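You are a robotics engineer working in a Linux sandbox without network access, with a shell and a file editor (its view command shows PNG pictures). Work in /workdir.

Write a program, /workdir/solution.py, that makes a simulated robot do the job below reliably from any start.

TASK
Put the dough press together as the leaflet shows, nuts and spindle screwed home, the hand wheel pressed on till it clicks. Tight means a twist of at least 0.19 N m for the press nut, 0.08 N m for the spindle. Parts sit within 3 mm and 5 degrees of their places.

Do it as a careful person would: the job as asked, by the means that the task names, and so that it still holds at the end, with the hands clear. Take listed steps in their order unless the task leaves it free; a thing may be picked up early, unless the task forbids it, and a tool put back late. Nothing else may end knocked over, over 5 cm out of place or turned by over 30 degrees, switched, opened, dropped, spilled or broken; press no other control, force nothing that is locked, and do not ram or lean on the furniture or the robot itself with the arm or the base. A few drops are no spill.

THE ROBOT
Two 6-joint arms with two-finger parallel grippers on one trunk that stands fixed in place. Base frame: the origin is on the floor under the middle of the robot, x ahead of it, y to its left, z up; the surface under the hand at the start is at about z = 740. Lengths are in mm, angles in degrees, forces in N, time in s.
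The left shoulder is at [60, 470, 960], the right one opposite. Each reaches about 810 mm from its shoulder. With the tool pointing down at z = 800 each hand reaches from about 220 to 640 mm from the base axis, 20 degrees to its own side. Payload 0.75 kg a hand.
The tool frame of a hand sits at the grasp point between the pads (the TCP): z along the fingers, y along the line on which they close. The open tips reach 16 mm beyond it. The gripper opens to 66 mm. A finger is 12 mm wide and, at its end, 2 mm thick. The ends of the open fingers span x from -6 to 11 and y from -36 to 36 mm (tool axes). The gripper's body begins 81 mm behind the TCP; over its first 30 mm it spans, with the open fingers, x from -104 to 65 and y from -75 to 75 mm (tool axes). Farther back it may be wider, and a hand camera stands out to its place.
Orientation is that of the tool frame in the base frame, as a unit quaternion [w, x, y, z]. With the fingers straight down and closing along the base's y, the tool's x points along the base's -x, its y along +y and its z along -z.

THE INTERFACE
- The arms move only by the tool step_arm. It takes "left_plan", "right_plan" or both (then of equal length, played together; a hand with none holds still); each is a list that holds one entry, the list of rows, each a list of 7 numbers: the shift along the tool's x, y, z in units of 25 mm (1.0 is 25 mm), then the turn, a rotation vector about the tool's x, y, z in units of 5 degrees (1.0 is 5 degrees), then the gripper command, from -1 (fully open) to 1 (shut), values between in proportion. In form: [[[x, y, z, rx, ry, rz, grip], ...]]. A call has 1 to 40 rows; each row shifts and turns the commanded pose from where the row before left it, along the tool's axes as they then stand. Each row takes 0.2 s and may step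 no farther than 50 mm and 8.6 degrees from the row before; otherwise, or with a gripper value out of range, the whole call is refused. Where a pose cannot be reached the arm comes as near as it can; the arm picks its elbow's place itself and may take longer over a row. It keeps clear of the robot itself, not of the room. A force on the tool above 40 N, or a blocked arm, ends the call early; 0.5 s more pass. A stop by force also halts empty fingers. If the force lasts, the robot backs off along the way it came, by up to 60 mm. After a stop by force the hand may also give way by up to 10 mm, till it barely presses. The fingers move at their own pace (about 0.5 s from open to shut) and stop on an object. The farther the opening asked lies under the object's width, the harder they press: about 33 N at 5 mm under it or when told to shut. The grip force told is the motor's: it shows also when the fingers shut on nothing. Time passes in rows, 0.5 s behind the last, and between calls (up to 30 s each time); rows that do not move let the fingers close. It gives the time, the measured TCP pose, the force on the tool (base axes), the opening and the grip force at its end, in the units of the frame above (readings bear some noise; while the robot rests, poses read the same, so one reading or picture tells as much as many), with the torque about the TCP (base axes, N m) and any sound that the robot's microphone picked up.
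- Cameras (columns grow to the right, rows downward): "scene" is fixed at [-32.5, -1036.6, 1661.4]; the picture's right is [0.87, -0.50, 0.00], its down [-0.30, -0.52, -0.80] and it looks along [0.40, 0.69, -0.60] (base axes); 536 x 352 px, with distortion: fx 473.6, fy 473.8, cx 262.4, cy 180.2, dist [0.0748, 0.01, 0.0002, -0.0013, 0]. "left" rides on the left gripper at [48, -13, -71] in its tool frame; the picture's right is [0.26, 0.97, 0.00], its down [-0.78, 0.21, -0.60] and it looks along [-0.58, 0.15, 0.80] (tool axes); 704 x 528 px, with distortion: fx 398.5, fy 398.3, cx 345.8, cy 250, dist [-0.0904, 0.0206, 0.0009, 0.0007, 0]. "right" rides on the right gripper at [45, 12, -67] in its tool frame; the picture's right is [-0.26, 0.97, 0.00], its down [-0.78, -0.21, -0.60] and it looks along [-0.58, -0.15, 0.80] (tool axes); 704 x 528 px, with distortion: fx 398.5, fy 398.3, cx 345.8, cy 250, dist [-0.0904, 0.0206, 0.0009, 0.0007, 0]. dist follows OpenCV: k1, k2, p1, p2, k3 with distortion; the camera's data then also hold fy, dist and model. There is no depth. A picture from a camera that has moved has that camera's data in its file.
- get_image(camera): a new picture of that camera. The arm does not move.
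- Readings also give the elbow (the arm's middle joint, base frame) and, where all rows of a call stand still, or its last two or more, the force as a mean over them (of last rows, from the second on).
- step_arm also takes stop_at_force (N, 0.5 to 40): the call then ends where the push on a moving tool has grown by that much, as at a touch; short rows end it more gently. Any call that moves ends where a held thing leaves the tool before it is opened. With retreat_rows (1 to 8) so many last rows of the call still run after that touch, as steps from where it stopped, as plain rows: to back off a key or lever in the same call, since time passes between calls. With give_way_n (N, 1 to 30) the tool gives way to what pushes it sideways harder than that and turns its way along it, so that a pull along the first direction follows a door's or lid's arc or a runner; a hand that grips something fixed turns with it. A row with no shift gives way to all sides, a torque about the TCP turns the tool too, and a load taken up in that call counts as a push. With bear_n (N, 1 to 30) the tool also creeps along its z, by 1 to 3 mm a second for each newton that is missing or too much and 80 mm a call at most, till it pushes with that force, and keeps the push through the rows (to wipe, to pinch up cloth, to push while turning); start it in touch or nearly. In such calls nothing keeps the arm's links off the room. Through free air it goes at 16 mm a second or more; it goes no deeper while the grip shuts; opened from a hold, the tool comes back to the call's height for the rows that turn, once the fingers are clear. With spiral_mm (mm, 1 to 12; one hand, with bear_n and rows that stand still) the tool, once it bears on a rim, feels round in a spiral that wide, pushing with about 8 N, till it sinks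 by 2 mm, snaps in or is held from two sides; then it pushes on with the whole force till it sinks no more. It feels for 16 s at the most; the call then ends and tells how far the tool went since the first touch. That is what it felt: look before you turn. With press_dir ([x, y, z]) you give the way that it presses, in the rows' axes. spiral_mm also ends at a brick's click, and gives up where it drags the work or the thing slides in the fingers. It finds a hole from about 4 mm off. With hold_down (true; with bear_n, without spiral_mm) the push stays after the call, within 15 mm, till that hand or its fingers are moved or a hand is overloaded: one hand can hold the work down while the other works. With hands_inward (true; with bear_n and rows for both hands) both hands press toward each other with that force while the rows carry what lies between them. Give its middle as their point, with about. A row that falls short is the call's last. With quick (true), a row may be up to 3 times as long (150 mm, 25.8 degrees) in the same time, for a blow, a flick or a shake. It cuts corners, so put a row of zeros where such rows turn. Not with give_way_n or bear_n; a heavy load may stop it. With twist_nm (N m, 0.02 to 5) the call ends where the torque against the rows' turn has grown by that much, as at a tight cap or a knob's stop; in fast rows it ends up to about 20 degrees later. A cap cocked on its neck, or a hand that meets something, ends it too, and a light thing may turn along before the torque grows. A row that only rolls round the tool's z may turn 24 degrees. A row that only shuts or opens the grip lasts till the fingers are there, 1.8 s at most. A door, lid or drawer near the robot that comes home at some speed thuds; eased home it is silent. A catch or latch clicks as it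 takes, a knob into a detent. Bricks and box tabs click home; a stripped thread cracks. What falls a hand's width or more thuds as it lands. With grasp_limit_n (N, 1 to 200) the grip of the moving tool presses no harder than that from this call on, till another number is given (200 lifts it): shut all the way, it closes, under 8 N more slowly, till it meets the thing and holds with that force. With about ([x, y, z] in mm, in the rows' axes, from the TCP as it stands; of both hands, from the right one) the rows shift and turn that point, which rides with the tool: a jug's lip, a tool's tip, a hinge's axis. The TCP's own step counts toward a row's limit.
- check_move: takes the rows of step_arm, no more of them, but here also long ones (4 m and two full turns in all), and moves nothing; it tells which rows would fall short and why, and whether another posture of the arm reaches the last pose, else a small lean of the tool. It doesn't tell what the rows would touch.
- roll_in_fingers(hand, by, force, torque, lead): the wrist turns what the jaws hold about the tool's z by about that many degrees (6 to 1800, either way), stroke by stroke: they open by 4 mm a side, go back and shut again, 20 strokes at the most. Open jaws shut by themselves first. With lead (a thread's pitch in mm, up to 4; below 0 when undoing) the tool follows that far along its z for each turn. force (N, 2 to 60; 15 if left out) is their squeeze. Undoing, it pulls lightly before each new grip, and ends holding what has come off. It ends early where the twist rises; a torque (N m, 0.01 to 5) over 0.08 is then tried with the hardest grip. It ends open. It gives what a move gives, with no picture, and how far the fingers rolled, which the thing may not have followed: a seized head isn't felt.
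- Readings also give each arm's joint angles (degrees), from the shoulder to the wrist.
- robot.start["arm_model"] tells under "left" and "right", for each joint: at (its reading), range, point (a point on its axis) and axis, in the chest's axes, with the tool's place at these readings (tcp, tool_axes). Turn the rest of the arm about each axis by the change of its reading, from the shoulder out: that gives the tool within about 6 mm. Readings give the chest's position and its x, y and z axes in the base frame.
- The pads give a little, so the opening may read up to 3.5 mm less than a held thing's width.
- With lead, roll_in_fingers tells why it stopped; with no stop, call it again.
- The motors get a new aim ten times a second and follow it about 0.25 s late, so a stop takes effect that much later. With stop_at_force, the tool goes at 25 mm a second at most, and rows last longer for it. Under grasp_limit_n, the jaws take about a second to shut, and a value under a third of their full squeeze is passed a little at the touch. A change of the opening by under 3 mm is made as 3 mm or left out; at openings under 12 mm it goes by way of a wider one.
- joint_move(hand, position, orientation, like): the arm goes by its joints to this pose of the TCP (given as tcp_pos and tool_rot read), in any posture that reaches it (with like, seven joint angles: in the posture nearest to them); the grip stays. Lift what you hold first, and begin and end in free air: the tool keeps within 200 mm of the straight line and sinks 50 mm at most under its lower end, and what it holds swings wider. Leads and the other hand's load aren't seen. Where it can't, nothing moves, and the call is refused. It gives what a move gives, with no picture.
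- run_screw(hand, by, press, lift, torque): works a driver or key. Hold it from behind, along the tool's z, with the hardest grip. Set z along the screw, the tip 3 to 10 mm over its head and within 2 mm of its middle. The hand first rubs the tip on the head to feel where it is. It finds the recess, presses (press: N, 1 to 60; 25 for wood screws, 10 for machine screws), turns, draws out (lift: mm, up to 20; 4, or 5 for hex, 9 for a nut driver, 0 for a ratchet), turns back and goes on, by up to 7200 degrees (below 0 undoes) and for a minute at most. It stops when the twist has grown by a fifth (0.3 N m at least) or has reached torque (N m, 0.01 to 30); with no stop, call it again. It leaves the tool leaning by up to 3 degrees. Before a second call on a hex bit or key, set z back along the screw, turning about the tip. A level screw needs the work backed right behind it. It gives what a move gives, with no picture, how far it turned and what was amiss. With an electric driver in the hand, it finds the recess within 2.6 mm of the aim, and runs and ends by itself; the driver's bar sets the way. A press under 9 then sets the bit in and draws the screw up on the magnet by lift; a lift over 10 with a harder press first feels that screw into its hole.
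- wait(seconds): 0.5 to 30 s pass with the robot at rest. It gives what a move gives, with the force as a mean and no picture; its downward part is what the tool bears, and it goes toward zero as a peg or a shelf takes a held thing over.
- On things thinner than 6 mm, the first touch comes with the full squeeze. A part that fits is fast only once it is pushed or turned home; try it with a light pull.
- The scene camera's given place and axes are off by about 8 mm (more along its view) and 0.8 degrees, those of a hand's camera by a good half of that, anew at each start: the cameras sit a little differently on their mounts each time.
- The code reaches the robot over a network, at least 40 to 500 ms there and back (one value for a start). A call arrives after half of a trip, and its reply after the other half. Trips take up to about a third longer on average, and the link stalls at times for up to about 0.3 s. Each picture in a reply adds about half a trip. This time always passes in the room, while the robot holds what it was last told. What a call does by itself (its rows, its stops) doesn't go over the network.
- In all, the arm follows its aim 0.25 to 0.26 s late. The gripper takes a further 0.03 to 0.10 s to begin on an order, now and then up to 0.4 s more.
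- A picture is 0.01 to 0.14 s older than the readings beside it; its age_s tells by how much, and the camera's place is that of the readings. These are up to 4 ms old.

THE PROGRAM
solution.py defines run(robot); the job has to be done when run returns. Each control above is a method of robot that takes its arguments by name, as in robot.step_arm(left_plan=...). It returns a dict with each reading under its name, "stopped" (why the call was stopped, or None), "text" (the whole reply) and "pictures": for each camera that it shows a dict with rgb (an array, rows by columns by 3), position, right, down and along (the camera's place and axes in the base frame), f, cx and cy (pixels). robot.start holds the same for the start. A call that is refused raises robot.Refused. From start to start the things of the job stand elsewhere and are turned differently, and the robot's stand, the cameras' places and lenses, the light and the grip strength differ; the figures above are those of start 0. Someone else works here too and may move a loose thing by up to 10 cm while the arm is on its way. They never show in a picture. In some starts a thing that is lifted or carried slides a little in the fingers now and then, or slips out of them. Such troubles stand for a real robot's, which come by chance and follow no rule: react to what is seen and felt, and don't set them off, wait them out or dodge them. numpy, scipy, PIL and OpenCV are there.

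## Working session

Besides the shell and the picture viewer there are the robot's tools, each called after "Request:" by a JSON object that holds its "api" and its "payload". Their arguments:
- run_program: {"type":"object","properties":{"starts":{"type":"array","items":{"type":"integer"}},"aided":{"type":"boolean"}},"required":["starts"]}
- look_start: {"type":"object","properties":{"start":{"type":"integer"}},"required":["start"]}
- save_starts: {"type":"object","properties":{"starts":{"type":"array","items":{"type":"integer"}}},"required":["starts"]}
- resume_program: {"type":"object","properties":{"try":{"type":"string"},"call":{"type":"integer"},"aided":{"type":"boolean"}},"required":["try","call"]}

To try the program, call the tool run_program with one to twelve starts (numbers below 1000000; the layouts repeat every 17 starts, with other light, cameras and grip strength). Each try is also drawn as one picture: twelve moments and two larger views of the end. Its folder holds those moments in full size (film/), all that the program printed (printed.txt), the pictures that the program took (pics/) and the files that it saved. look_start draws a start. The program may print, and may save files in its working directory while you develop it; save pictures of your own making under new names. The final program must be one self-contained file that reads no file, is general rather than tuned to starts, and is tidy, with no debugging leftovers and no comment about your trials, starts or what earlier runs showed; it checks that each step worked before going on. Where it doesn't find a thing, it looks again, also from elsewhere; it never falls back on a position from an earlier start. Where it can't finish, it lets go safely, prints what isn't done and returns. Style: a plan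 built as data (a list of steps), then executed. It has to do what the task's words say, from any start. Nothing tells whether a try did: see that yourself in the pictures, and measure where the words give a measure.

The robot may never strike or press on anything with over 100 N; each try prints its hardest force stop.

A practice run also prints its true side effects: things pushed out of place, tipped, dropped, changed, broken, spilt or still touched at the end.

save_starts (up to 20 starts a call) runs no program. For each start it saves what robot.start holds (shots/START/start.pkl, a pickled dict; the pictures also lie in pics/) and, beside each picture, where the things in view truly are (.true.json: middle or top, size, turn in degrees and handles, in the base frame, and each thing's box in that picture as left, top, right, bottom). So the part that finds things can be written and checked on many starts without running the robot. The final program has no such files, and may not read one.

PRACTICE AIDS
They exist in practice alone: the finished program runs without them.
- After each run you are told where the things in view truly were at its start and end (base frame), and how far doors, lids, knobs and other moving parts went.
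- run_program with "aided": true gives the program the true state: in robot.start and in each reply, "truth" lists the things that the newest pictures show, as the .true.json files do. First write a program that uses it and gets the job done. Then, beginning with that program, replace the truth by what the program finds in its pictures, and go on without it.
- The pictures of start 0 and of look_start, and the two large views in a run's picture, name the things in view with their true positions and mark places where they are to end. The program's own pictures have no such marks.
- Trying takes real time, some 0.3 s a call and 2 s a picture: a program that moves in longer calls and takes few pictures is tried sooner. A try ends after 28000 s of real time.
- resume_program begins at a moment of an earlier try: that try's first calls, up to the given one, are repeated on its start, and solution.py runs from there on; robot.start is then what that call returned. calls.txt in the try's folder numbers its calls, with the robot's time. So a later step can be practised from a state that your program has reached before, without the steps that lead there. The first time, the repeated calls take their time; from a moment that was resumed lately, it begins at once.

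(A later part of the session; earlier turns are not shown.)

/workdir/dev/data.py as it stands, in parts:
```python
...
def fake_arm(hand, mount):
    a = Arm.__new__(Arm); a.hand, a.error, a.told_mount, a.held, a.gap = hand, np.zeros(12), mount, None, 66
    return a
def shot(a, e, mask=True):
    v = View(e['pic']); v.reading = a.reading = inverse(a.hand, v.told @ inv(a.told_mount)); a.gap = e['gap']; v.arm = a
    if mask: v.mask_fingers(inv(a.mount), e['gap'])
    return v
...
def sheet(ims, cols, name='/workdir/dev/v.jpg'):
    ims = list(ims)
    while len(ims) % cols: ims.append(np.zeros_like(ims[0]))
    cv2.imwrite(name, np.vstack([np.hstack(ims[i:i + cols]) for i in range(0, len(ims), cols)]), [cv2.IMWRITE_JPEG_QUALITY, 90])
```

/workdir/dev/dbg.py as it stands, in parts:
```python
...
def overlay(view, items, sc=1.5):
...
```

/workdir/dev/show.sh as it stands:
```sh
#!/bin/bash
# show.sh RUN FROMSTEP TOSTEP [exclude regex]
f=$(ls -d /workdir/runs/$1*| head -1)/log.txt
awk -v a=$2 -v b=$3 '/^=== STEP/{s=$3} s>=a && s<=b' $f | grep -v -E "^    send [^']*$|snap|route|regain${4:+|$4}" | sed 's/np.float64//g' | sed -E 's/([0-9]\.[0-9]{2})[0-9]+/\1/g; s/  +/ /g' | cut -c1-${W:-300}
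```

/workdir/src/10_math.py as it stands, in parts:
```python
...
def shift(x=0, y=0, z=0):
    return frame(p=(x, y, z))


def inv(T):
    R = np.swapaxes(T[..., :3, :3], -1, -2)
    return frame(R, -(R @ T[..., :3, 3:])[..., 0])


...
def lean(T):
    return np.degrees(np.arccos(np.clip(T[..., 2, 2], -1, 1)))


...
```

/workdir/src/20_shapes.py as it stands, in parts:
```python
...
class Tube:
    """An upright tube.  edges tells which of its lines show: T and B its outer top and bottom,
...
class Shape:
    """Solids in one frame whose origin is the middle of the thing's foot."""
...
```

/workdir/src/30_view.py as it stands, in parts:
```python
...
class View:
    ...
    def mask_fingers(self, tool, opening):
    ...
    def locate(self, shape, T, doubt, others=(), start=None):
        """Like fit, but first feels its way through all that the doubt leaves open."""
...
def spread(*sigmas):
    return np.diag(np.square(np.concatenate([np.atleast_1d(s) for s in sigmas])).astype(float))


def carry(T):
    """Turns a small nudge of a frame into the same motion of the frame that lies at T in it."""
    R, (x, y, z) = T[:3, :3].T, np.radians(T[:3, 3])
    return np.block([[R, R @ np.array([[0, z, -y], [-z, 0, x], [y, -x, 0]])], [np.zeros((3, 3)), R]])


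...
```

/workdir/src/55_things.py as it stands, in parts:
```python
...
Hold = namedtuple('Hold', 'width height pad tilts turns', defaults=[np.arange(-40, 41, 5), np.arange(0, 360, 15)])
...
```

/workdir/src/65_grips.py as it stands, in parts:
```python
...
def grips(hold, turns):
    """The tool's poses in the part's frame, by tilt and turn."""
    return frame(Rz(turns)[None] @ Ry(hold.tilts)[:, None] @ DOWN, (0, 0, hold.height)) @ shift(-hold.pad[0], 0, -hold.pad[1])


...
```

```bash
cd /workdir; W=330 dev/show.sh 014_start7 9 10 'creep|tighten' | cut -c1-330
```

```text
=== STEP 9 screw the first nut home t 653.4 cpu 75.62 calls 319
 fetch first nut 17.39 ('right', (0.0), array([ 35., 19., 133., -0., 28., 5.]))
 loose first nut (0.73, (0.90), (1.63), 71.13) [ 0.92 0.16 0.21 0.04 -0.03 0. ]
 loose first nut (0.69, (0.92), (1.62), 73.84) [-0.21 -0.08 0.29 0.11 -0.01 0. ]
 closed first nut 24.2 30.6 [0.53 0.09 1.61 0.13 0.11 0.28]
 held first nut 0.62 57.9 [ 0.31 0.3 0.1 0.57 -0.13 -0.01]
 best turn 9.32 195
 held first nut 0.71 57.83 [ 0.11 0.25 -0.29 0.14 0.05 0. ]
 stand right 0.73 201.56 [ 0.03 0.37 0.18 0.18 -0.03 0.06] 1.42
 truth [('ribbon die', [0.0, -41.0, 22.0]), ('noodle die', [0.0, 31.0, 63.0]), ('press barrel', [0.0, 32.0, 95.0]), ('piston', [0.0, 31.0, 103.0]), ('yoke', [1.0, 31.0, 152.0]), ('press nut', [52.0, 31.0, 199.0])] believed held [ 51.98 30.48 199.16] stand [285.0, 39.0, 823.0] 180.0
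 held first nut 0.67 57.82 [ 0.04 0.06 -0.1 0.08 0.03 0. ]
 stand right 0.73 187.36 [ 0.05 0.08 0.22 0.16 -0.03 0.04] 1.53
 truth [('ribbon die', [0.0, -41.0, 22.0]), ('noodle die', [0.0, 31.0, 63.0]), ('press barrel', [0.0, 32.0, 95.0]), ('piston', [0.0, 31.0, 103.0]), ('yoke', [1.0, 31.0, 152.0]), ('press nut', [52.0, 30.0, 188.0])] believed held [ 51.47 29.47 187.99] stand [285.0, 39.0, 823.0] 180.0
 sunk 12.2 [ 0.91 0.09 6.44 -0.1 0.05 0.2 ] [2.0, 5.5, 11.0]
 stroke 0 True twist 0.01 rolled 160.0 lag [ 0.23 0.65 0. 0.04 -0.09 -0.13] dz -0.79 24.6 11.4 
 stand right 0.63 76.7 [ 0.04 -0.73 -0.16 -0.03 0.05 -0.06] 0.81
 watch first nut (0.61, (0.77), (1.31), 70.69) [-0.15 -0.19 0.71 -0.1 -0.13 0. ] z 160.95 tcp [ 50.04 32.92 173.59]
 truth [('ribbon die', [0.0, -41.0, 22.0]), ('noodle die', [0.0, 31.0, 63.0]), ('press barrel', [0.0, 31.0, 95.0]), ('piston', [0.0, 31.0, 103.0]), ('yoke', [1.0, 31.0, 152.0]), ('press nut', [50.0, 30.0, 167.0])] believed held None stand [285.0, 39.0, 823.0] 180.0
 stroke 1 True twist 0.04 rolled 160.0 lag [ 0.25 0.83 0.14 -0.02 -0.25 -0.35] dz -0.39 24.6 8.2 
 stand right 0.62 74.93 [-0.33 -0.27 -0.17 -0.01 0.03 -0.03] 0.22
 watch first nut (0.59, (0.80), (1.30), 69.15) [ 0.01 -0.19 -0.73 -0.09 -0.1 0. ] z 160.23 tcp [ 50.32 33.56 170.05]
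 truth [('ribbon die', [0.0, -41.0, 22.0]), ('noodle die', [0.0, 31.0, 63.0]), ('press barrel', [0.0, 31.0, 95.0]), ('piston', [0.0, 31.0, 103.0]), ('yoke', [1.0, 31.0, 152.0]), ('press nut', [50.0, 30.0, 166.0])] believed held None stand [285.0, 39.0, 823.0] 180.0
 stroke 2 True twist 0.07 rolled 160.0 lag [ 0.17 0.92 0.29 0.13 -0.18 -0.45] dz 1.71 24.6 8.3 
 stand right 0.61 76.94 [ 0.55 -0.07 -0.18 0.03 -0.08 0.07] 0.4
 watch first nut (0.61, (0.77), (1.28), 73.74) [-0.01 -0.02 -0.71 -0.13 -0.06 -0. ] z 159.51 tcp [ 50.13 31.86 170.91]
 truth [('ribbon die', [-1.0, -41.0, 22.0]), ('noodle die', [-1.0, 30.0, 63.0]), ('press barrel', [-1.0, 30.0, 95.0]), ('piston', [-1.0, 30.0, 103.0]), ('yoke', [0.0, 29.0, 152.0]), ('press nut', [50.0, 30.0, 165.0])] believed held None stand [284.0, 38.0, 823.0] -180.0
 stroke 3 True twist -0.0 rolled 160.0 lag [ 0.27 0.96 0.37 -0.02 -0.62 -0.47] dz 0.01 24.9 9.2 
 stand right 0.59 76.97 [ 0.51 -0.21 -0.15 0. -0.07 0.07] 0.38
 watch first nut (0.60, (0.77), (1.27), 72.68) [-0.02 -0.04 -0.84 -0.09 -0.09 -0. ] z 158.68 tcp [ 50.03 32.39 170.7 ]
 truth [('ribbon die', [-1.0, -41.0, 22.0]), ('noodle die', [-1.0, 30.0, 63.0]), ('press barrel', [-1.0, 30.0, 95.0]), ('piston', [-1.0, 30.0, 103.0]), ('yoke', [0.0, 29.0, 152.0]), ('press nut', [50.0, 30.0, 164.0])] believed held None stand [284.0, 38.0, 823.0] -180.0
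 stroke 4 True twist 0.05 rolled 160.0 lag [ 0.21 0.93 0.55 0.02 -0.41 -0.39] dz -0.49 25.3 9.0 
 stand right 0.62 76.95 [ 0.38 -0.14 -0.18 0.04 -0.05 0.06] 0.36
 watch first nut (0.64, (0.79), (1.33), 72.61) [-0.15 -0.03 -0.65 -0.1 -0.08 -0. ] z 158.03 tcp [ 50.08 32.01 170.61]
 truth [('ribbon die', [-1.0, -41.0, 22.0]), ('noodle die', [-1.0, 30.0, 63.0]), ('press barrel', [-1.0, 30.0, 95.0]), ('piston', [-1.0, 30.0, 103.0]), ('yoke', [0.0, 29.0, 152.0]), ('press nut', [50.0, 30.0, 164.0])] believed held None stand [284.0, 38.0, 823.0] -180.0
 stroke 5 True twist 0.07 rolled 160.0 lag [ 0.17 0.96 0.43 0.07 -0.21 -0.43] dz 0.31 24.8 9.1 
 stand right 0.64 75.05 [ 0.24 0.19 -0.24 0.08 -0.05 0.09] 0.41
 watch first nut (0.64, (0.79), (1.34), 71.68) [-0.26 -0.04 -0.63 0.06 0.05 0. ] z 157.4 tcp [ 49.9 32.59 169.69]
 truth [('ribbon die', [-1.0, -41.0, 22.0]), ('noodle die', [-1.0, 30.0, 63.0]), ('press barrel', [-1.0, 30.0, 95.0]), ('piston', [-1.0, 30.0, 103.0]), ('yoke', [0.0, 29.0, 152.0]), ('press nut', [50.0, 30.0, 163.0])] believed held None stand [284.0, 38.0, 823.0] -180.0
 stroke 6 True twist 0.05 rolled 160.0 lag [ 0.27 1.08 0.36 0.03 -0.62 -0.33] dz 0.32 24.8 8.1 
 stand right 0.67 76.85 [ 0.38 0.13 -0.17 0.07 -0.04 0.06] 0.34
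 watch first nut (0.63, (0.89), (1.49), 76.98) [-0.18 0.11 -1.16 0.07 -0.05 -0. ] z 156.23 tcp [ 52.89 32.31 169.27]
 truth [('ribbon die', [-1.0, -41.0, 22.0]), ('noodle die', [-1.0, 30.0, 63.0]), ('press barrel', [-1.0, 30.0, 95.0]), ('piston', [-1.0, 30.0, 103.0]), ('yoke', [0.0, 30.0, 152.0]), ('press nut', [50.0, 30.0, 162.0])] believed held None stand [284.0, 38.0, 823.0] -180.0
 send 14 804.5 lag [ 1.25 0.95 -0.42 0.14 -1.66 -0.5 ] ['stopped in row 14 (right hand): the held thing left the tool; the commanded pose is now the measured one']
 stroke 7 False twist 0.04 rolled 159.5 lag [0. 0. 0. 0. 0. 0.] dz 5.6 0.0 6.0 ['stopped in row 14 (right hand): the held thing left the tool; the commanded pose is now the measured one']
 stand right 0.15 80.38 [ 0.04 0.08 -0.08 0.02 -0.02 0. ] 0.02
 watch first nut (0.24, (0.00), (0.25), 76.63) [ 0.65 0.02 -0.29 -0.01 -0.02 0. ] z 155.95 tcp [ 80.77 21.31 174.78]
 truth [('ribbon die', [1.0, -41.6, 22.0]), ('noodle die', [1.1, 30.8, 63.0]), ('press barrel', [1.1, 30.8, 95.0]), ('piston', [2.1, 31.0, 103.0]), ('yoke', [0.4, 29.6, 152.0]), ('press nut', [50.2, 30.1, 161.0])] believed held None stand [284.0, 62.0, 823.0] 169.0
 stand right 0.12 229.08 [-0.72 0.91 -0.23 0.13 0.1 -0.02] 0.86
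 watch first nut (0.23, (0.00), (0.23), 68.01) [ 0.79 -0.02 -1.01 0. 0.02 0. ] z 154.94 tcp [ 43.4 28.89 207.92]
 truth [('ribbon die', [1.0, -41.6, 22.0]), ('noodle die', [1.1, 30.8, 63.0]), ('press barrel', [1.1, 30.8, 95.0]), ('piston', [2.1, 31.0, 103.0]), ('yoke', [0.4, 29.6, 152.0]), ('press nut', [50.2, 30.1, 161.0])] believed held None stand [284.0, 62.0, 823.0] 169.0
=== STEP 10 screw the second nut home t 838.0 cpu 82.21 calls 414
 fetch second nut 17.5 ('right', (0.0), array([ 46., 30., 110., -0., 40., 1.]))
 loose second nut (0.67, (0.91), (1.58), 70.06) [ 1.58 -1.05 -1.05 0.06 0.03 0.02]
 loose second nut (0.65, (0.92), (1.58), 73.86) [ 0.11 -0.58 0.57 0.08 0.06 0. ]
 closed second nut 24.2 31.1 [-0.31 -0.38 2.28 -0.1 0.48 0.38]
 held second nut 0.58 58.11 [0.14 0.14 0.23 0.1 0.21 0. ]
 best turn 9.16 195
 held second nut 0.59 58.02 [-0.09 -0. -0.19 -0.26 0.59 0. ]
 stand right 0.09 132.63 [-0.01 -0.61 0.24 -0.08 -0. 0.01] 0.26
 held second nut 0.59 57.01 [-0.12 0. 0.06 -0.02 0.37 -0. ]
 stand right 0.06 108.82 [-0.16 -0.23 0.12 -0.04 0.02 -0.01] 0.06
 sunk 12.2 [ 0.03 0.2 7.81 -0.14 0.55 -0.29] [4.0, 7.5, 0.0]
 stroke 0 True twist 0.01 rolled 160.0 lag [-0.25 1.71 -0.14 0.11 0.3 -0.6 ] dz -0.99 24.2 31.0 
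 send 3 890.1 lag [-0.19 1.81 -0.3 -0.1 0.46 0.04] ['heard: thud']
 stand right 0.34 239.15 [-0.23 1.89 0.12 0.13 0.02 0.02] 3.1
 watch second nut (0.19, (0.00), (0.20), 75.95) [-0.48 0.62 -0.88 -0.01 -0. 0. ] z 160.73 tcp [-49.87 30.28 178.25]
 truth [('ribbon die', [-1.0, -42.1, 22.0]), ('noodle die', [-0.1, 31.0, 63.0]), ('press barrel', [-0.1, 31.0, 95.0]), ('piston', [-0.1, 31.0, 103.0]), ('yoke', [0.2, 30.1, 152.0]), ('press nut', [49.6, 29.8, 161.0]), ('press nut', [-64.6, 56.6, 21.0])] believed held None stand [292.0, 48.0, 823.0] 159.0
 stroke 1 True twist -0.03 rolled 160.0 lag [-0.21 1.55 -0.03 0.14 0.11 -0.56] dz -1.09 0.0 22.8 
 stand right 0.36 239.27 [ 0.11 1.97 0.28 0.12 -0.03 0.02] 3.59
 watch second nut (0.20, (0.01), (0.20), 76.07) [-1. 0.35 -2.29 0.01 -0.05 -0. ] z 158.44 tcp [-49.44 31.26 176.79]
 truth [('ribbon die', [-1.0, -42.1, 22.0]), ('noodle die', [-0.1, 31.0, 63.0]), ('press barrel', [-0.1, 31.0, 95.0]), ('piston', [-0.1, 31.0, 103.0]), ('yoke', [0.2, 30.1, 152.0]), ('press nut', [49.6, 29.8, 161.0]), ('press nut', [-64.6, 56.6, 21.0])] believed held None stand [292.0, 48.0, 823.0] 159.0
 stroke 2 True twist -0.01 rolled 160.0 lag [-0.14 1.41 0.14 0.11 0.33 -0.5 ] dz 0.71 0.0 23.6 
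 stand right 0.35 240.02 [-0.26 1.79 0.27 0.1 0.02 -0.02] 3.36
 watch second nut (0.28, (0.00), (0.27), 75.20) [-0.75 0.56 -2.79 -0.02 -0.03 0. ] z 155.66 tcp [-50.91 31.22 179.32]
 truth [('ribbon die', [-1.0, -42.1, 22.0]), ('noodle die', [-0.1, 31.0, 63.0]), ('press barrel', [-0.1, 31.0, 95.0]), ('piston', [-0.1, 31.0, 103.0]), ('yoke', [0.2, 30.1, 152.0]), ('press nut', [49.6, 29.8, 161.0]), ('press nut', [-64.6, 56.6, 21.0])] believed held None stand [292.0, 48.0, 823.0] 159.0
 stroke 3 True twist 0.02 rolled 160.0 lag [-0.24 1.37 -0.22 0.1 0.37 -0.5 ] dz -0.2 0.0 24.4 
 stand right 0.34 242.51 [-0.26 1.91 0.17 0.12 0.02 -0.02] 3.61
 watch second nut (0.24, (0.00), (0.23), 75.37) [-0.66 0.76 -0.88 -0.01 -0. -0. ] z 154.78 tcp [-51.08 30.76 176.21]
 truth [('ribbon die', [-1.0, -42.1, 22.0]), ('noodle die', [-0.1, 31.0, 63.0]), ('press barrel', [-0.1, 31.0, 95.0]), ('piston', [-0.1, 31.0, 103.0]), ('yoke', [0.2, 30.1, 152.0]), ('press nut', [49.6, 29.8, 161.0]), ('press nut', [-64.6, 56.6, 21.0])] believed held None stand [292.0, 48.0, 823.0] 159.0
 stroke 4 True twist -0.02 rolled 160.0 lag [-0.09 1.2 -0.15 -0.08 0.29 -0.17] dz 1.4 0.0 24.3 
 stand right 0.36 243.99 [-0.15 1.97 0.21 0.14 -0. 0.03] 3.38
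 watch second nut (0.24, (0.00), (0.24), 64.76) [-0.61 0.82 -1.59 -0.03 0.01 0. ] z 153.18 tcp [-50.72 30.86 172.05]
 truth [('ribbon die', [-1.0, -42.1, 22.0]), ('noodle die', [-0.1, 31.0, 63.0]), ('press barrel', [-0.1, 31.0, 95.0]), ('piston', [-0.1, 31.0, 103.0]), ('yoke', [0.2, 30.1, 152.0]), ('press nut', [49.6, 29.8, 161.0]), ('press nut', [-64.6, 56.6, 21.0])] believed held None stand [292.0, 48.0, 823.0] 159.0
 stroke 5 True twist 0.01 rolled 160.0 lag [-0.2 1.23 -0.02 0.14 0.42 -0.62] dz 0.41 0.0 24.9 
 stand right 0.33 239.52 [-1.27 3.29 -0.32 0.26 0.13 0.07] 9.52
 watch second nut (0.19, (0.00), (0.20), 76.41) [-0.1 0.73 0.98 -0.04 -0.07 0. ] z 154.16 tcp [-51.58 31.35 174.77]
 truth [('ribbon die', [0.3, -40.9, 22.0]), ('noodle die', [0.3, 31.4, 63.0]), ('press barrel', [0.3, 31.4, 95.0]), ('piston', [0.3, 31.4, 103.0]), ('yoke', [0.6, 30.5, 152.0]), ('press nut', [50.4, 30.1, 161.0]), ('press nut', [-64.1, 57.2, 21.0])] believed held None stand [293.0, 47.0, 823.0] 158.0
 stroke 6 True twist -0.0 rolled 160.0 lag [-0.16 1.04 -0.4 0.1 0.52 -0.66] dz 0.1 0.0 23.9 
 stand right 0.33 239.66 [-0.83 2.85 -0.15 0.2 0.02 0.07] 7.41
 watch second nut (0.20, (0.00), (0.20), 76.64) [-0.02 0.09 0.34 -0.02 -0.02 -0. ] z 154.51 tcp [-50.97 30.7 173.61]
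 truth [('ribbon die', [0.3, -40.9, 22.0]), ('noodle die', [0.3, 31.4, 63.0]), ('press barrel', [0.3, 31.4, 95.0]), ('piston', [0.3, 31.4, 103.0]), ('yoke', [0.6, 30.5, 152.0]), ('press nut', [50.4, 30.1, 161.0]), ('press nut', [-64.1, 57.2, 21.0])] believed held None stand [293.0, 47.0, 823.0] 158.0
 stroke 7 True twist 0.03 rolled 160.0 lag [-0.2 1.04 -0.03 0.06 0.04 -0.45] dz -1.49 0.0 24.4 
 stand right 0.31 237.11 [-0.59 2.86 0.15 0.27 0.06 0.01] 6.57
 watch second nut (0.20, (0.00), (0.20), 74.92) [-0.13 0.09 -0.32 -0.02 -0.03 0. ] z 154.19 tcp [-50.94 31.71 171.65]
 truth [('ribbon die', [0.3, -40.9, 22.0]), ('noodle die', [0.3, 31.4, 63.0]), ('press barrel', [0.3, 31.4, 95.0]), ('piston', [0.3, 31.4, 103.0]), ('yoke', [0.6, 30.5, 152.0]), ('press nut', [50.4, 30.1, 161.0]), ('press nut', [-64.1, 57.2, 21.0])] believed held None stand [293.0, 47.0, 823.0] 158.0
 stroke 8 True twist 0.01 rolled 160.0 lag [-0.09 1.16 -0.25 0.17 0.45 -0.51] dz -1.21 0.0 24.4 
 stand right 0.29 236.17 [-0.54 2.82 0.16 0.26 0.03 0.06] 6.28
 watch second nut (0.18, (0.00), (0.18), 76.33) [-0.44 0.47 0.11 -0.02 -0.02 -0. ] z 154.3 tcp [-49.98 31.54 169.76]
 truth [('ribbon die', [0.3, -40.9, 22.0]), ('noodle die', [0.3, 31.4, 63.0]), ('press barrel', [0.3, 31.4, 95.0]), ('piston', [0.3, 31.4, 103.0]), ('yoke', [0.6, 30.5, 152.0]), ('press nut', [50.4, 30.1, 161.0]), ('press nut', [-64.1, 57.2, 21.0])] believed held None stand [293.0, 47.0, 823.0] 158.0
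 stroke 9 True twist 0.01 rolled 160.0 lag [-0.04 1.15 -0.24 -0.08 0.43 -0.36] dz 1.71 0.0 24.3 
 stand right 0.33 238.03 [-0.11 3. 0.45 0.17 -0.01 0.06] 8.7
 watch second nut (0.18, (0.00), (0.19), 75.89) [ 0.11 -0.01 0.45 -0.01 0.01 0. ] z 154.75 tcp [-50.26 30.33 172.38]
 truth [('ribbon die', [0.3, -40.9, 22.0]), ('noodle die', [0.3, 31.4, 63.0]), ('press barrel', [0.3, 31.4, 95.0]), ('piston', [0.3, 31.4, 103.0]), ('yoke', [0.6, 30.5, 152.0]), ('press nut', [50.4, 30.1, 161.0]), ('press nut', [-64.1, 57.2, 21.0])] believed held None stand [293.0, 47.0, 823.0] 158.0
 stroke 10 True twist 0.02 rolled 160.0 lag [-0.14 1.12 0.02 0.07 0.27 -0.06] dz -0.21 0.0 23.9 
 stand right 0.33 240.25 [-1.4 3.06 -0.74 0.25 0.13 0.12] 8.88
 watch second nut (0.21, (0.00), (0.21), 76.19) [-0.15 0.07 -0.09 -0. -0.01 -0. ] z 154.66 tcp [-51.25 31.13 169.4 ]
 truth [('ribbon die', [-0.6, -41.2, 22.0]), ('noodle die', [0.3, 31.4, 63.0]), ('press barrel', [0.3, 31.4, 95.0]), ('piston', [0.3, 31.4, 103.0]), ('yoke', [0.6, 30.5, 152.0]), ('press nut', [50.4, 30.1, 161.0]), ('press nut', [-64.1, 57.2, 21.0])] believed held None stand [293.0, 47.0, 823.0] 158.0
 stroke 11 True twist -0.03 rolled 160.0 lag [-0.17 1.1 -0.04 0.07 0.35 -0.26] dz 0.91 0.0 24.3 
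 stand right 0.34 237.99 [-1.28 3.35 -0.47 0.37 0.21 0.08] 8.67
 watch second nut (0.21, (0.00), (0.21), 71.28) [-0.12 0.36 0.29 -0.02 -0.03 -0. ] z 154.95 tcp [-51.08 32.28 169.74]
 truth [('ribbon die', [-0.6, -41.2, 22.0]), ('noodle die', [0.3, 31.4, 63.0]), ('press barrel', [0.3, 31.4, 95.0]), ('piston', [0.3, 31.4, 103.0]), ('yoke', [0.6, 30.5, 152.0]), ('press nut', [50.4, 30.1, 161.0]), ('press nut', [-64.1, 57.2, 21.0])] believed held None stand [293.0, 47.0, 823.0] 158.0
 stroke 12 True twist 0.03 rolled 160.0 lag [-0.11 1.3 -0.22 0.04 0.59 -0.44] dz 0.09 0.0 24.1 
 stand right 0.29 237.11 [-0.46 3.86 -0.04 0.44 0.04 0.1 ] 10.06
 watch second nut (0.17, (0.00), (0.17), 76.22) [ 0.07 0.04 0.54 -0.01 0.02 0. ] z 155.5 tcp [-50.24 29.82 170.47]
 truth [('ribbon die', [-0.6, -41.2, 22.0]), ('noodle die', [0.6, 30.5, 63.0]), ('press barrel', [0.3, 31.4, 95.0]), ('piston', [0.3, 31.4, 103.0]), ('yoke', [1.0, 29.5, 152.0]), ('press nut', [50.8, 29.1, 161.0]), ('press nut', [-64.1, 57.2, 21.0])] believed held None stand [293.0, 46.0, 823.0] 158.0
 stroke 13 True twist 0.0 rolled 160.0 lag [-0.16 1.16 0.12 -0.11 0.31 -0.39] dz -0.82 0.0 23.5 
 stand right 0.22 259.89 [ 0.42 -0.78 0.28 -0.1 -0.04 -0.06] 0.62
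 watch second nut (0.19, (0.00), (0.18), 74.50) [-0.12 0.49 0.46 -0.02 0.02 0. ] z 155.95 tcp [-50.18 32.08 169.63]
 truth [('ribbon die', [-0.6, -41.2, 22.0]), ('noodle die', [0.6, 30.5, 63.0]), ('press barrel', [0.3, 31.4, 95.0]), ('piston', [0.3, 31.4, 103.0]), ('yoke', [1.0, 29.5, 152.0]), ('press nut', [50.8, 29.1, 161.0]), ('press nut', [-64.1, 57.2, 21.0])] believed held None stand [293.0, 46.0, 823.0] 158.0
 stroke 14 True twist 0.0 rolled 160.0 lag [-0.07 1.16 -0.16 -0. 0.56 -0.4 ] dz 1.3 0.0 23.8 
 stand right 0.29 238.12 [-0.86 3.72 -0.27 0.4 0.09 0.06] 9.99
 watch second nut (0.20, (0.00), (0.19), 76.22) [-0.03 0.02 -0.01 -0.02 0.03 0. ] z 155.95 tcp [-50.49 30.47 170.74]
 truth [('ribbon die', [-0.6, -41.2, 22.0]), ('noodle die', [0.6, 30.5, 63.0]), ('press barrel', [0.3, 31.4, 95.0]), ('piston', [0.3, 31.4, 103.0]), ('yoke', [1.0, 29.5, 152.0]), ('press nut', [50.8, 29.1, 161.0]), ('press nut', [-64.1, 57.2, 21.0])] believed held None stand [293.0, 46.0, 823.0] 158.0
 stroke 15 True twist -0.0 rolled 160.0 lag [-0.06 1.24 -0.2 0.04 0.62 -0.15] dz -0.11 0.0 23.7 
 stand right 0.21 249.83 [ 0.93 -0.48 0.3 -0.06 -0.12 0.05] 0.9
 watch second nut (0.22, (0.00), (0.21), 75.28) [ 0.04 0.31 -0.04 -0.03 0.01 0. ] z 155.91 tcp [-50.59 31.71 170.6 ]
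 truth [('ribbon die', [-0.6, -41.2, 22.0]), ('noodle die', [0.6, 30.5, 63.0]), ('press barrel', [0.3, 31.4, 95.0]), ('piston', [0.3, 31.4, 103.0]), ('yoke', [1.0, 29.5, 152.0]), ('press nut', [50.8, 29.1, 161.0]), ('press nut', [-64.1, 57.2, 21.0])] believed held None stand [293.0, 46.0, 823.0] 158.0
 stand right 0.16 208.05 [-0.65 0.05 -0.23 0.02 0.08 -0.05] 0.34
 watch second nut (0.20, (0.14), (0.32), 64.63) [-0.54 0.31 -2.77 -0.02 -0.02 -0. ] z 153.14 tcp [-53.49 32.13 169.27]
 truth [('ribbon die', [-0.6, -41.2, 22.0]), ('noodle die', [0.6, 30.5, 63.0]), ('press barrel', [0.3, 31.4, 95.0]), ('piston', [0.3, 31.4, 103.0]), ('yoke', [1.0, 29.5, 152.0]), ('press nut', [50.8, 29.1, 161.0]), ('press nut', [-64.1, 57.2, 21.0])] believed held None stand [293.0, 46.0, 823.0] 158.0
 stand right 0.29 119.29 [-0.37 0.83 -0.26 0.11 0.06 -0.01] 0.53
 watch second nut (0.24, (0.00), (0.24), 44.10) [-0.14 0.42 -1.35 -0.01 0.01 -0. ] z 151.79 tcp [-73.07 41.37 203.55]
 truth [('ribbon die', [-0.8, -41.8, 22.0]), ('noodle die', [-0.5, 30.7, 63.0]), ('press barrel', [-0.5, 30.7, 95.0]), ('piston', [-0.9, 31.6, 103.0]), ('yoke', [0.4, 31.0, 152.0]), ('press nut', [50.7, 30.2, 161.0]), ('press nut', [-65.1, 56.1, 21.0])] believed held None stand [297.0, 48.0, 823.0] 160.0
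```

```bash
cd /workdir; ls runs/014_start7*/ | grep -E 's0(6|7|8|9)' | tr '\n' ' '; W=200 dev/show.sh 014_start7 11 11 'creep|tighten|truth|stroke|watch' | head -30; grep -n "snap" runs/014_start7/log.txt | tail -32 | head -12
```

```text
s060_watch.jpg s061_watch.jpg s062_watch.jpg s063_watch.jpg s064_watch.jpg s065_watch.jpg s066_watch.jpg s067_watch.jpg s068_watch.jpg s069_watch.jpg s070_watch.jpg s071_watch.jpg s072_watch.jpg s073_watch.jpg s074_spindle.jpg s075_spindle.jpg s076_held.jpg s077_watch.jpg s078_watch.jpg s079_watch.jpg s080_watch.jpg s081_watch.jpg s082_watch.jpg s083_watch.jpg s084_watch.jpg s085_watch.jpg s086_watch.jpg s087_watch.jpg s088_watch.jpg s089_watch.jpg s090_watch.jpg s091_watch.jpg s092_watch.jpg s093_watch.jpg s094_watch.jpg s095_watch.jpg s096_watch.jpg s097_hand_wheel.jpg s098_hand_wheel.jpg s099_held.jpg === STEP 11 screw the spindle home t 1121.0 cpu 92.63 calls 565
 fetch spindle 8.93 ('right', (35.0), array([ 38., 51., 91., -34., 88., -80.]))
 loose spindle (0.80, (0.78), (1.29), 42.22) [-1.97 0.6 1.86 -1.86 0.08 0.33]
 loose spindle (0.55, (0.73), (0.93), 81.18) [ 0.55 0.61 -1.11 0.83 -0.14 -0.14]
 closed spindle 8.5 31.3 [ 1. 0.3 -1.02 0.23 0.63 -0.69]
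 held spindle 0.49 74.94 [ 1.06 -0.22 0.53 -0.43 -0.71 0.27]
 best turn 7.9 195
 held spindle 0.52 77.56 [-2.21 -2.14 0.2 -2.5 2.27 0.09]
 stand right 0.07 12.98 [ 0.25 0.04 -0.13 0. -0.03 0.01] 0.05
 held spindle 0.5 78.37 [-0.56 -0.44 -0.24 -0.49 0.34 0.06]
 stand right 0.18 15.82 [-0.16 0.2 -0.01 0.01 0.01 -0.03] 0.06
 sunk 26.3 [ 3.92 5.2 30.43 2.37 -1.88 -0.08] [3.8, 6.3, 14.0]
 sunk 26.3 [ 5.26 6.36 29.39 3.48 -2.72 0.02] [4.0, 8.1, 18.8]
 send 3 1183.4 lag [ 0.14 -0.57 -3.63 0.84 3.13 -0.95] ['the right tool went since the first touch: [-1.0, -0.7, 0.5]']
 felt 26.3 [ 2.7 4.35 29.59 1.71 -1.42 -0.04] [-1.0, -0.3, 9.7]
 best turn 7.66 195
 held spindle 0.5 75.79 [-1.08 -1. 1.34 -1.66 1.61 0.04]
 stand right 0 0 [ 0.53 1.05 -0.7 0.12 -0.1 -0.05] 1.14
 held spindle 0.53 74.73 [-0.16 -0.19 0.11 -0.32 0.2 0.04]
 stand right 0.2 13.79 [-0.06 -0.14 0.12 -0.01 0.01 0.01] 0.03
 sunk 26.3 [ 3.38 4.4 30.81 1.75 -1.59 0.02] [2.5, 6.3, 15.3]
 sunk 26.3 [ 4.93 5.69 30.62 3.03 -2.72 -0.1 ] [3.2, 8.4, 23.2]
 send 3 1223.8 lag [-0.21 -1.22 -3.43 2.07 3.42 -2.63] ['the right tool went since the first touch: [-1.0, -0.7, 0.7]']
 felt 26.3 [ 2.07 3.4 30.96 1.01 -1.05 0.16] [-1.3, -0.3, 10.8]
 best turn 7.1 180
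 held spindle 0.41 69.8 [ 0.51 -0.21 0.39 0.09 -0.73 0.14]
 stand right 0.0 8.77 [ 0.1 0.14 -0.1 0.01 -0.01 -0.01] 0.02
 held spindle 0.5 72.38 [-2.06 -1.86 -0.02 -2.01 2.11 0.03]
 stand right 0.28 13.55 [ 0.27 -0.26 -0.05 -0.02 -0.02 0.04] 0.09
 sunk 26.3 [ 2.6 2.28 25.71 -2.52 1.91 -0.2 ] [-0.9, -2.1, 6.8]
964:  snap s069_watch
974:  snap s070_watch
984:  snap s071_watch
991:  snap s072_watch
1042:  snap s073_watch
1049:  snap s074_spindle
1052:  snap s075_spindle
1064:  snap s076_held
1151:  snap s077_watch
1157:  snap s078_watch
1178:  snap s079_watch
1188:  snap s080_watch
```

```bash
cd /workdir; R=$(ls -d runs/014_start7*); ls $R/pics | wc -l; grep -n -E "get_image" $R/calls.txt | awk -F: '$1>560 && $1<620' | cut -c1-100; python dev/sheet.py /tmp/a.png 2 0.7 0 $R/s074_spindle.jpg $R/s075_spindle.jpg $R/s076_held.jpg $R/s099_held.jpg; cat dev/sheet.py; ls $R/pics | tail -60 | head -30
```

```text
318
565:565 1121.2 s get_image
567:567 1126.9 s get_image
569:569 1130.2 s get_image
575:575 1140.3 s get_image
577:577 1147.1 s get_image
579:579 1151.5 s get_image
592:592 1187.9 s get_image
594:594 1192.1 s get_image
607:607 1229.8 s get_image
609:609 1233.0 s get_image
import sys,cv2,numpy as np,glob,os
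# usage: sheet.py out cols scale rot files...
out,cols,sc,rot=sys.argv[1],int(sys.argv[2]),float(sys.argv[3]),int(sys.argv[4])
ims=[]
for f in sys.argv[5:]:
    im=cv2.imread(f)
    if rot: im=im[::-1,::-1]
    im=cv2.resize(im,(int(704*sc),int(528*sc)),interpolation=cv2.INTER_AREA if sc<1 else cv2.INTER_CUBIC).copy()
    cv2.putText(im,os.path.basename(f)[:-4],(5,20),0,0.6,(0,255,255),2); ims.append(im)
while len(ims)%cols: ims.append(np.zeros_like(ims[0]))
cv2.imwrite(out,np.vstack([np.hstack(ims[i:i+cols]) for i in range(0,len(ims),cols)]),[cv2.IMWRITE_JPEG_QUALITY,92])
646_right.json
646_right.png
648_right.json
648_right.png
662_right.json
662_right.png
664_right.json
664_right.png
676_right.json
676_right.png
679_right.json
679_right.png
690_right.json
690_right.png
696_right.json
696_right.png
702_right.json
702_right.png
709_right.json
709_right.png
715_right.json
715_right.png
721_right.json
721_right.png
727_right.json
727_right.png
733_right.json
733_right.png
740_right.json
740_right.png
```

View /tmp/a.png

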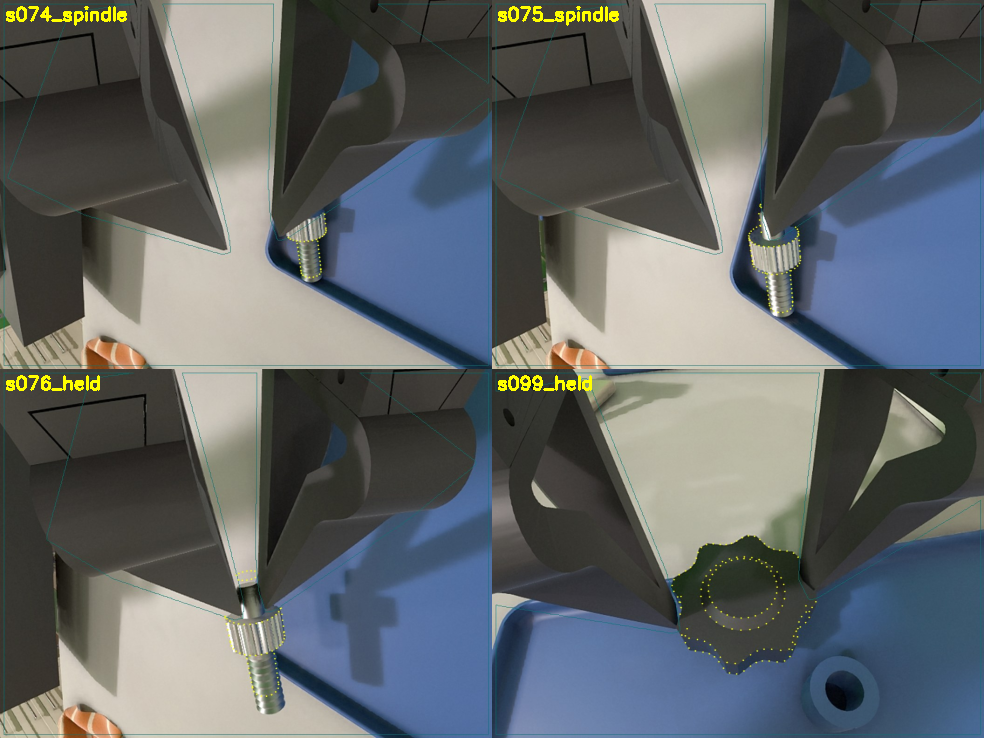

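```bash
cd /workdir; cat dev/data.py; R=$(ls -d runs/014_start7*); ls $R/pics | grep png | awk -F_ '$1>=560 && $1<=612' | tr '\n' ' '; python - <<'E'
import cv2,glob,numpy as np
R=glob.glob('/workdir/runs/014_start7*')[0]
ims=[]
for n in (569,575,579,594):
    im=cv2.imread(R+'/pics/%03d_right.png'%n)[::-1,::-1]
    ims.append(im)
a=np.hstack([cv2.resize(i[270:520,290:450],None,fx=2.4,fy=2.4,interpolation=cv2.INTER_CUBIC) for i in ims[:2]]+[cv2.resize(ims[2],(800,600))])
cv2.imwrite('/tmp/a.png',a)
E
```

```text
import glob, pickle, numpy as np, cv2
def load_src(*names):
    g = {}
    for f in sorted(glob.glob('/workdir/src/*.py')) + ['/workdir/dev/dbg.py']:
        exec(compile(open(f).read(), f, 'exec'), g)
    g['log'] = lambda *a: None
    return g
globals().update({k: v for k, v in load_src().items() if not k.startswith('__')})
def records(s):
    d = glob.glob(f'/workdir/runs/0[01][09]_start{s}')[0]
    out = pickle.load(open(d + '/log.pkl', 'rb'))
    for e in out: e['pic']['rgb'] = cv2.imdecode(e['pic']['rgb'], 1)
    return out
def fake_arm(hand, mount):
    a = Arm.__new__(Arm); a.hand, a.error, a.told_mount, a.held, a.gap = hand, np.zeros(12), mount, None, 66
    return a
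def shot(a, e, mask=True):
    v = View(e['pic']); v.reading = a.reading = inverse(a.hand, v.told @ inv(a.told_mount)); a.gap = e['gap']; v.arm = a
    if mask: v.mask_fingers(inv(a.mount), e['gap'])
    return v
def truths(recs):
    d = {}
    for e in recs:
        for t in e['truth']:
            if 'size' in t:
                if not any(norm(np.subtract(t['centre'], u['centre'])) < 6 for u in d.get(t['name'], [])): d.setdefault(t['name'], []).append(t)
    return d
def sheet(ims, cols, name='/workdir/dev/v.jpg'):
    ims = list(ims)
    while len(ims) % cols: ims.append(np.zeros_like(ims[0]))
    cv2.imwrite(name, np.vstack([np.hstack(ims[i:i + cols]) for i in range(0, len(ims), cols)]), [cv2.IMWRITE_JPEG_QUALITY, 90])
563_right.png 569_right.png 575_right.png 581_right.png 588_right.png 592_right.png [ WARN:0@0.055] global loadsave.cpp:275 findDecoder imread_('/workdir/runs/014_start7/pics/579_right.png'): can't open/read file: check file path/integrity
Traceback (most recent call last):
  File "<stdin>", line 5, in <module>
TypeError: 'NoneType' object is not subscriptable
```

View /tmp/a.png

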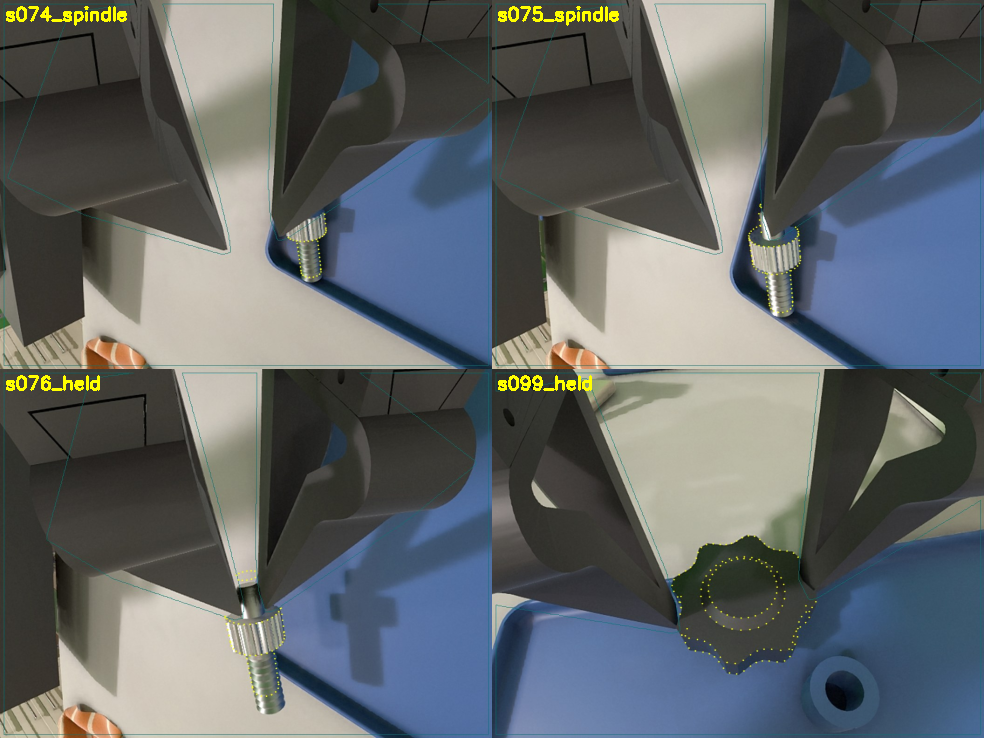

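```bash
cd /workdir; R=$(ls -d runs/014_start7*); cat > dev/pics.py <<'E'
import glob, json, cv2, numpy as np, os
def pics(prefix):
    """call number -> picture dict"""
    R = glob.glob('/workdir/runs/%s*' % prefix)[0]
    calls = [int(l.split()[0]) for l in open(R + '/calls.txt') if 'get_image' in l]
    files = sorted(f for f in glob.glob(R + '/pics/*.png') if not os.path.basename(f).startswith('000'))
    files.sort(key=lambda f: int(os.path.basename(f).split('_')[0]))
    return dict(zip(calls[-len(files):] if len(files) < len(calls) else calls, files))
E
ls $R/pics | head -12 | tr '\n' ' '; grep -c get_image $R/calls.txt; cat $R/pics/563_right.json; sed -n '1,6p' $R/calls.txt | cut -c1-200; cd dev; python -c "
from pics import *
p=pics('014_start7'); print([(k,os.path.basename(v)) for k,v in p.items() if 560<k<612])"
```

```text
000_left.json 000_left.png 000_right.json 000_right.png 000_scene.json 000_scene.png 006_left.json 006_left.png 008_left.json 008_left.png 011_left.json 011_left.png 156
{"position": [380.3, 27.2, 980.9], "right": [0.4268, -0.9043, 0.0104], "down": [-0.7309, -0.3382, 0.5927], "along": [-0.5325, -0.2606, -0.8053], "f": 398.5, "cx": 345.8, "cy": 250.0, "fy": 398.3, "dist": [-0.0904, 0.0206, 0.0009, 0.0007, 0], "model": "radial", "age_s": 0.032}1 1.0 s joint_move
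2 2.2 s step_arm
3 5.6 s step_arm
4 7.2 s step_arm
5 7.5 s get_image
6 9.6 s step_arm
[(565, '618_right.png'), (567, '620_right.png'), (569, '622_right.png'), (575, '629_right.png'), (577, '631_right.png'), (579, '633_right.png'), (592, '646_right.png'), (594, '648_right.png'), (607, '662_right.png'), (609, '664_right.png')]
```

```bash
cd /workdir; python - <<'E'
import cv2,glob,numpy as np
R=glob.glob('/workdir/runs/014_start7*')[0]
ims=[]
for n in (622,629,633,648):
    im=cv2.imread(R+'/pics/%03d_right.png'%n)[::-1,::-1]
    ims.append(im)
a=np.hstack([cv2.resize(i[270:520,290:450],None,fx=2.4,fy=2.4,interpolation=cv2.INTER_CUBIC) for i in ims[:2]]+[cv2.resize(ims[2],(800,600))])
cv2.imwrite('/tmp/a.png',a)
E
```

```text
(no output)
```

View /tmp/a.png

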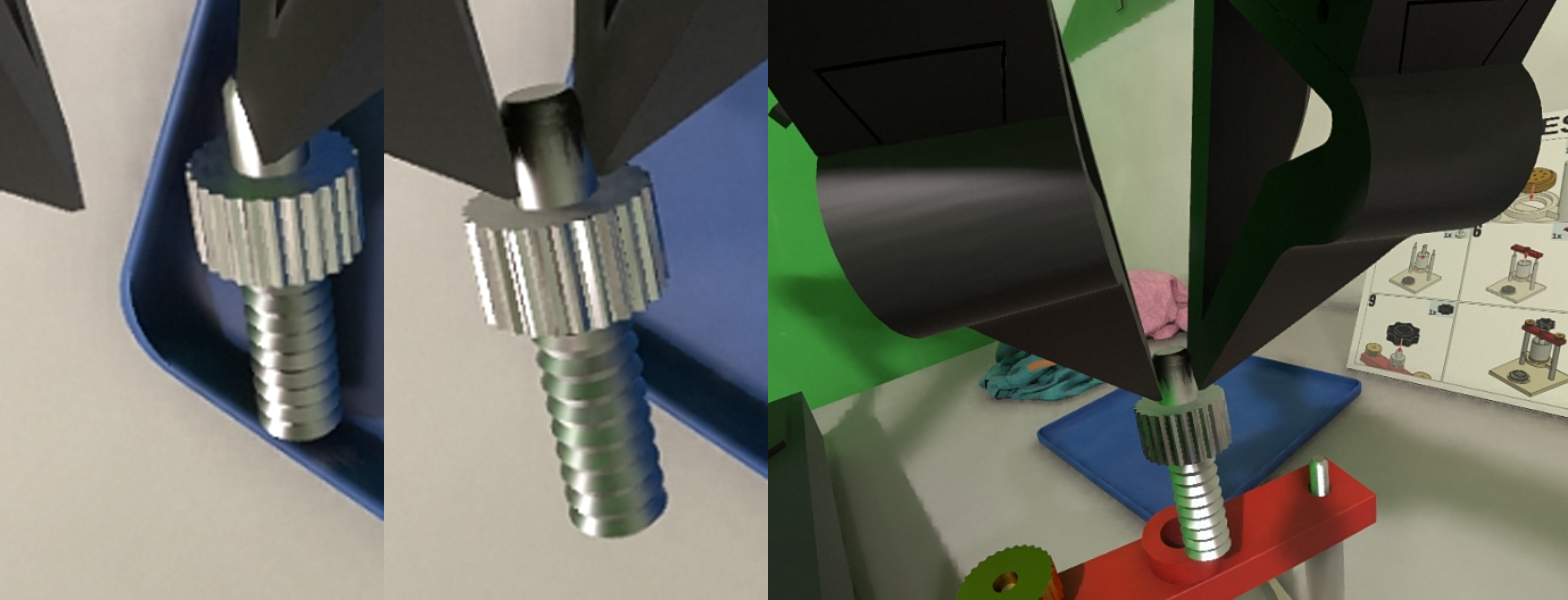

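```bash
cd /workdir/dev; grep -h -A8 -i '"name": "[a-z ]*\(spindle\|nut\|wheel\|piston\)' ../shots/0/pics/*scene*.true.json | tr -d ' \n' | cut -c1-900; echo; cat > d4.py <<'E'
from data import *
import json, sys
R = glob.glob('/workdir/runs/014_start7*')[0]
st = pickle.load(open(R + '/state_11.pkl', 'rb'))
def load(R, n, st, gap, hand='right'):
    p = json.load(open(R + '/pics/%03d_%s.json' % (n, hand))); p['rgb'] = cv2.imread(R + '/pics/%03d_%s.png' % (n, hand))[:, :, ::-1]
    a = fake_arm(hand, st['arms'][hand]['told_mount']); a.error = st['state'][12:24] if hand == 'right' else st['state'][:12]
    return shot(a, dict(pic=p, gap=gap))
def spindle(L1, L2, L3, r1, r2, r3):
    return Shape(11, L3, Tube(r2, L1, L2, 'TBS', count=32), Tube(r1, 0, L1, 'BS', count=16), Tube(r3, L2, L3 - 1, 'S'), Tube(r3 - .6, L3 - 1, L3, 'T', count=16))
if __name__ == '__main__':
    views = [load(R, n, st, 10.5) for n in (629, 631, 633, 646, 648, 662)]
    for v in views: v.free[:] = False; v.free[5:-5, 5:-5] = True; v.mask_fingers(inv(v.arm.mount), 13)
    hold = Hold(10.4, 47, (3.5, 11), np.array([-35, 35]))
    ims = []
    for dims in [(26.3, 40, 54, 5.8, 11, 5.2), (28, 41, 54, 5.8, 11, 5.0), (30, 42, 54, 5.8, 11, 5.0), (30, 43, 54, 5.8, 11, 5.0), (30, 44, 54, 5.8, 11, 5.0), (32, 44, 54, 5.8, 11, 5.0), (29, 42, 54, 5.8, 11, 5.0)]:
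        sh = spindle(*dims); out = []
        for v in views:
            best = None
            for g in grips(hold, np.array([0]))[:, 0]:
                T = inv(v.arm.mount) @ inv(g); into = carry(shift(-3.5, 0, -11) @ inv(g))
                for k in range(2):
                    m = v.locate(sh, T, into @ spread((3, 1, 3, 4, 6, 4)) @ into.T); T = m.pose
                if best is None or m.quality > best.quality: best = m
            out.append(best)
        print(dims, np.array([m.quality for m in out]), lean(views[0].arm.mount @ out[0].pose).round(1))
        ims.append(overlay(views[0], [(sh, out[0].pose)], 2.4)[650:1260, 700:1050])
    sheet(ims[:4] , 4)
E
python d4.py
```

```text
{"time_s":0.0,"things":[{"name":"pressstand","centre":[506.0,-119.0,823.0],"size":[150.0,160.0,166.0],"yaw":-80.0,"tilt":0,"foot_top_z":[740.0,906.0],"box":[225,161,298,244]},{"name":"ribbondie","centre":[588.0,91.0,752.0],"size":[52.0,52.0,16.0],"yaw":26.0,"tilt":0,"foot_top_z":[744.0,760.0],"box":[244,167,256,179]},{"name":"noodledie","centre":[490.0,117.0,752.0],"size":[52.0,52.0,16.0],"yaw":48.0,"tilt":0,"foot_top_z":[744.0,760.0],"box":[213,171,229,183]},{"name":"pressbarrel","centre":[580.0,191.0,773.0],"size":[51.0,51.0,58.0],"yaw":-80.0,"tilt":0,"foot_top_z":[744.0,802.0]},{"name":"piston","centre":[527.0,284.0,776.0],"size":[43.0,43.0,64.0],"yaw":67.0,"tilt":0,"foot_top_z":[744.0,808.0],"box":[204,135,215,155]},{"name":"yoke","centre":[628.0,-446.0,754.0],"size":[126.0,26.0,20.0],"yaw":92.0,"tilt":0,"foot_top_z":[744.0,764.0],"box":[347,255,389,295]},{"name":"pressnut","centre":

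(26.3, 40, 54, 5.8, 11, 5.2) [0.55 0.59 0.63 0.57 0.59 0.47] 145.6
(28, 41, 54, 5.8, 11, 5.0) [0.59 0.55 0.62 0.66 0.63 0.54] 130.8
(30, 42, 54, 5.8, 11, 5.0) [0.66 0.67 0.66 0.69 0.66 0.61] 134.7
(30, 43, 54, 5.8, 11, 5.0) [0.54 0.62 0.59 0.62 0.62 0.61] 136.5
(30, 44, 54, 5.8, 11, 5.0) [0.61 0.64 0.62 0.66 0.65 0.58] 135.2
(32, 44, 54, 5.8, 11, 5.0) [0.6  0.61 0.54 0.61 0.6  0.6 ] 139.2
(29, 42, 54, 5.8, 11, 5.0) [0.6  0.59 0.59 0.67 0.6  0.58] 133.8
```

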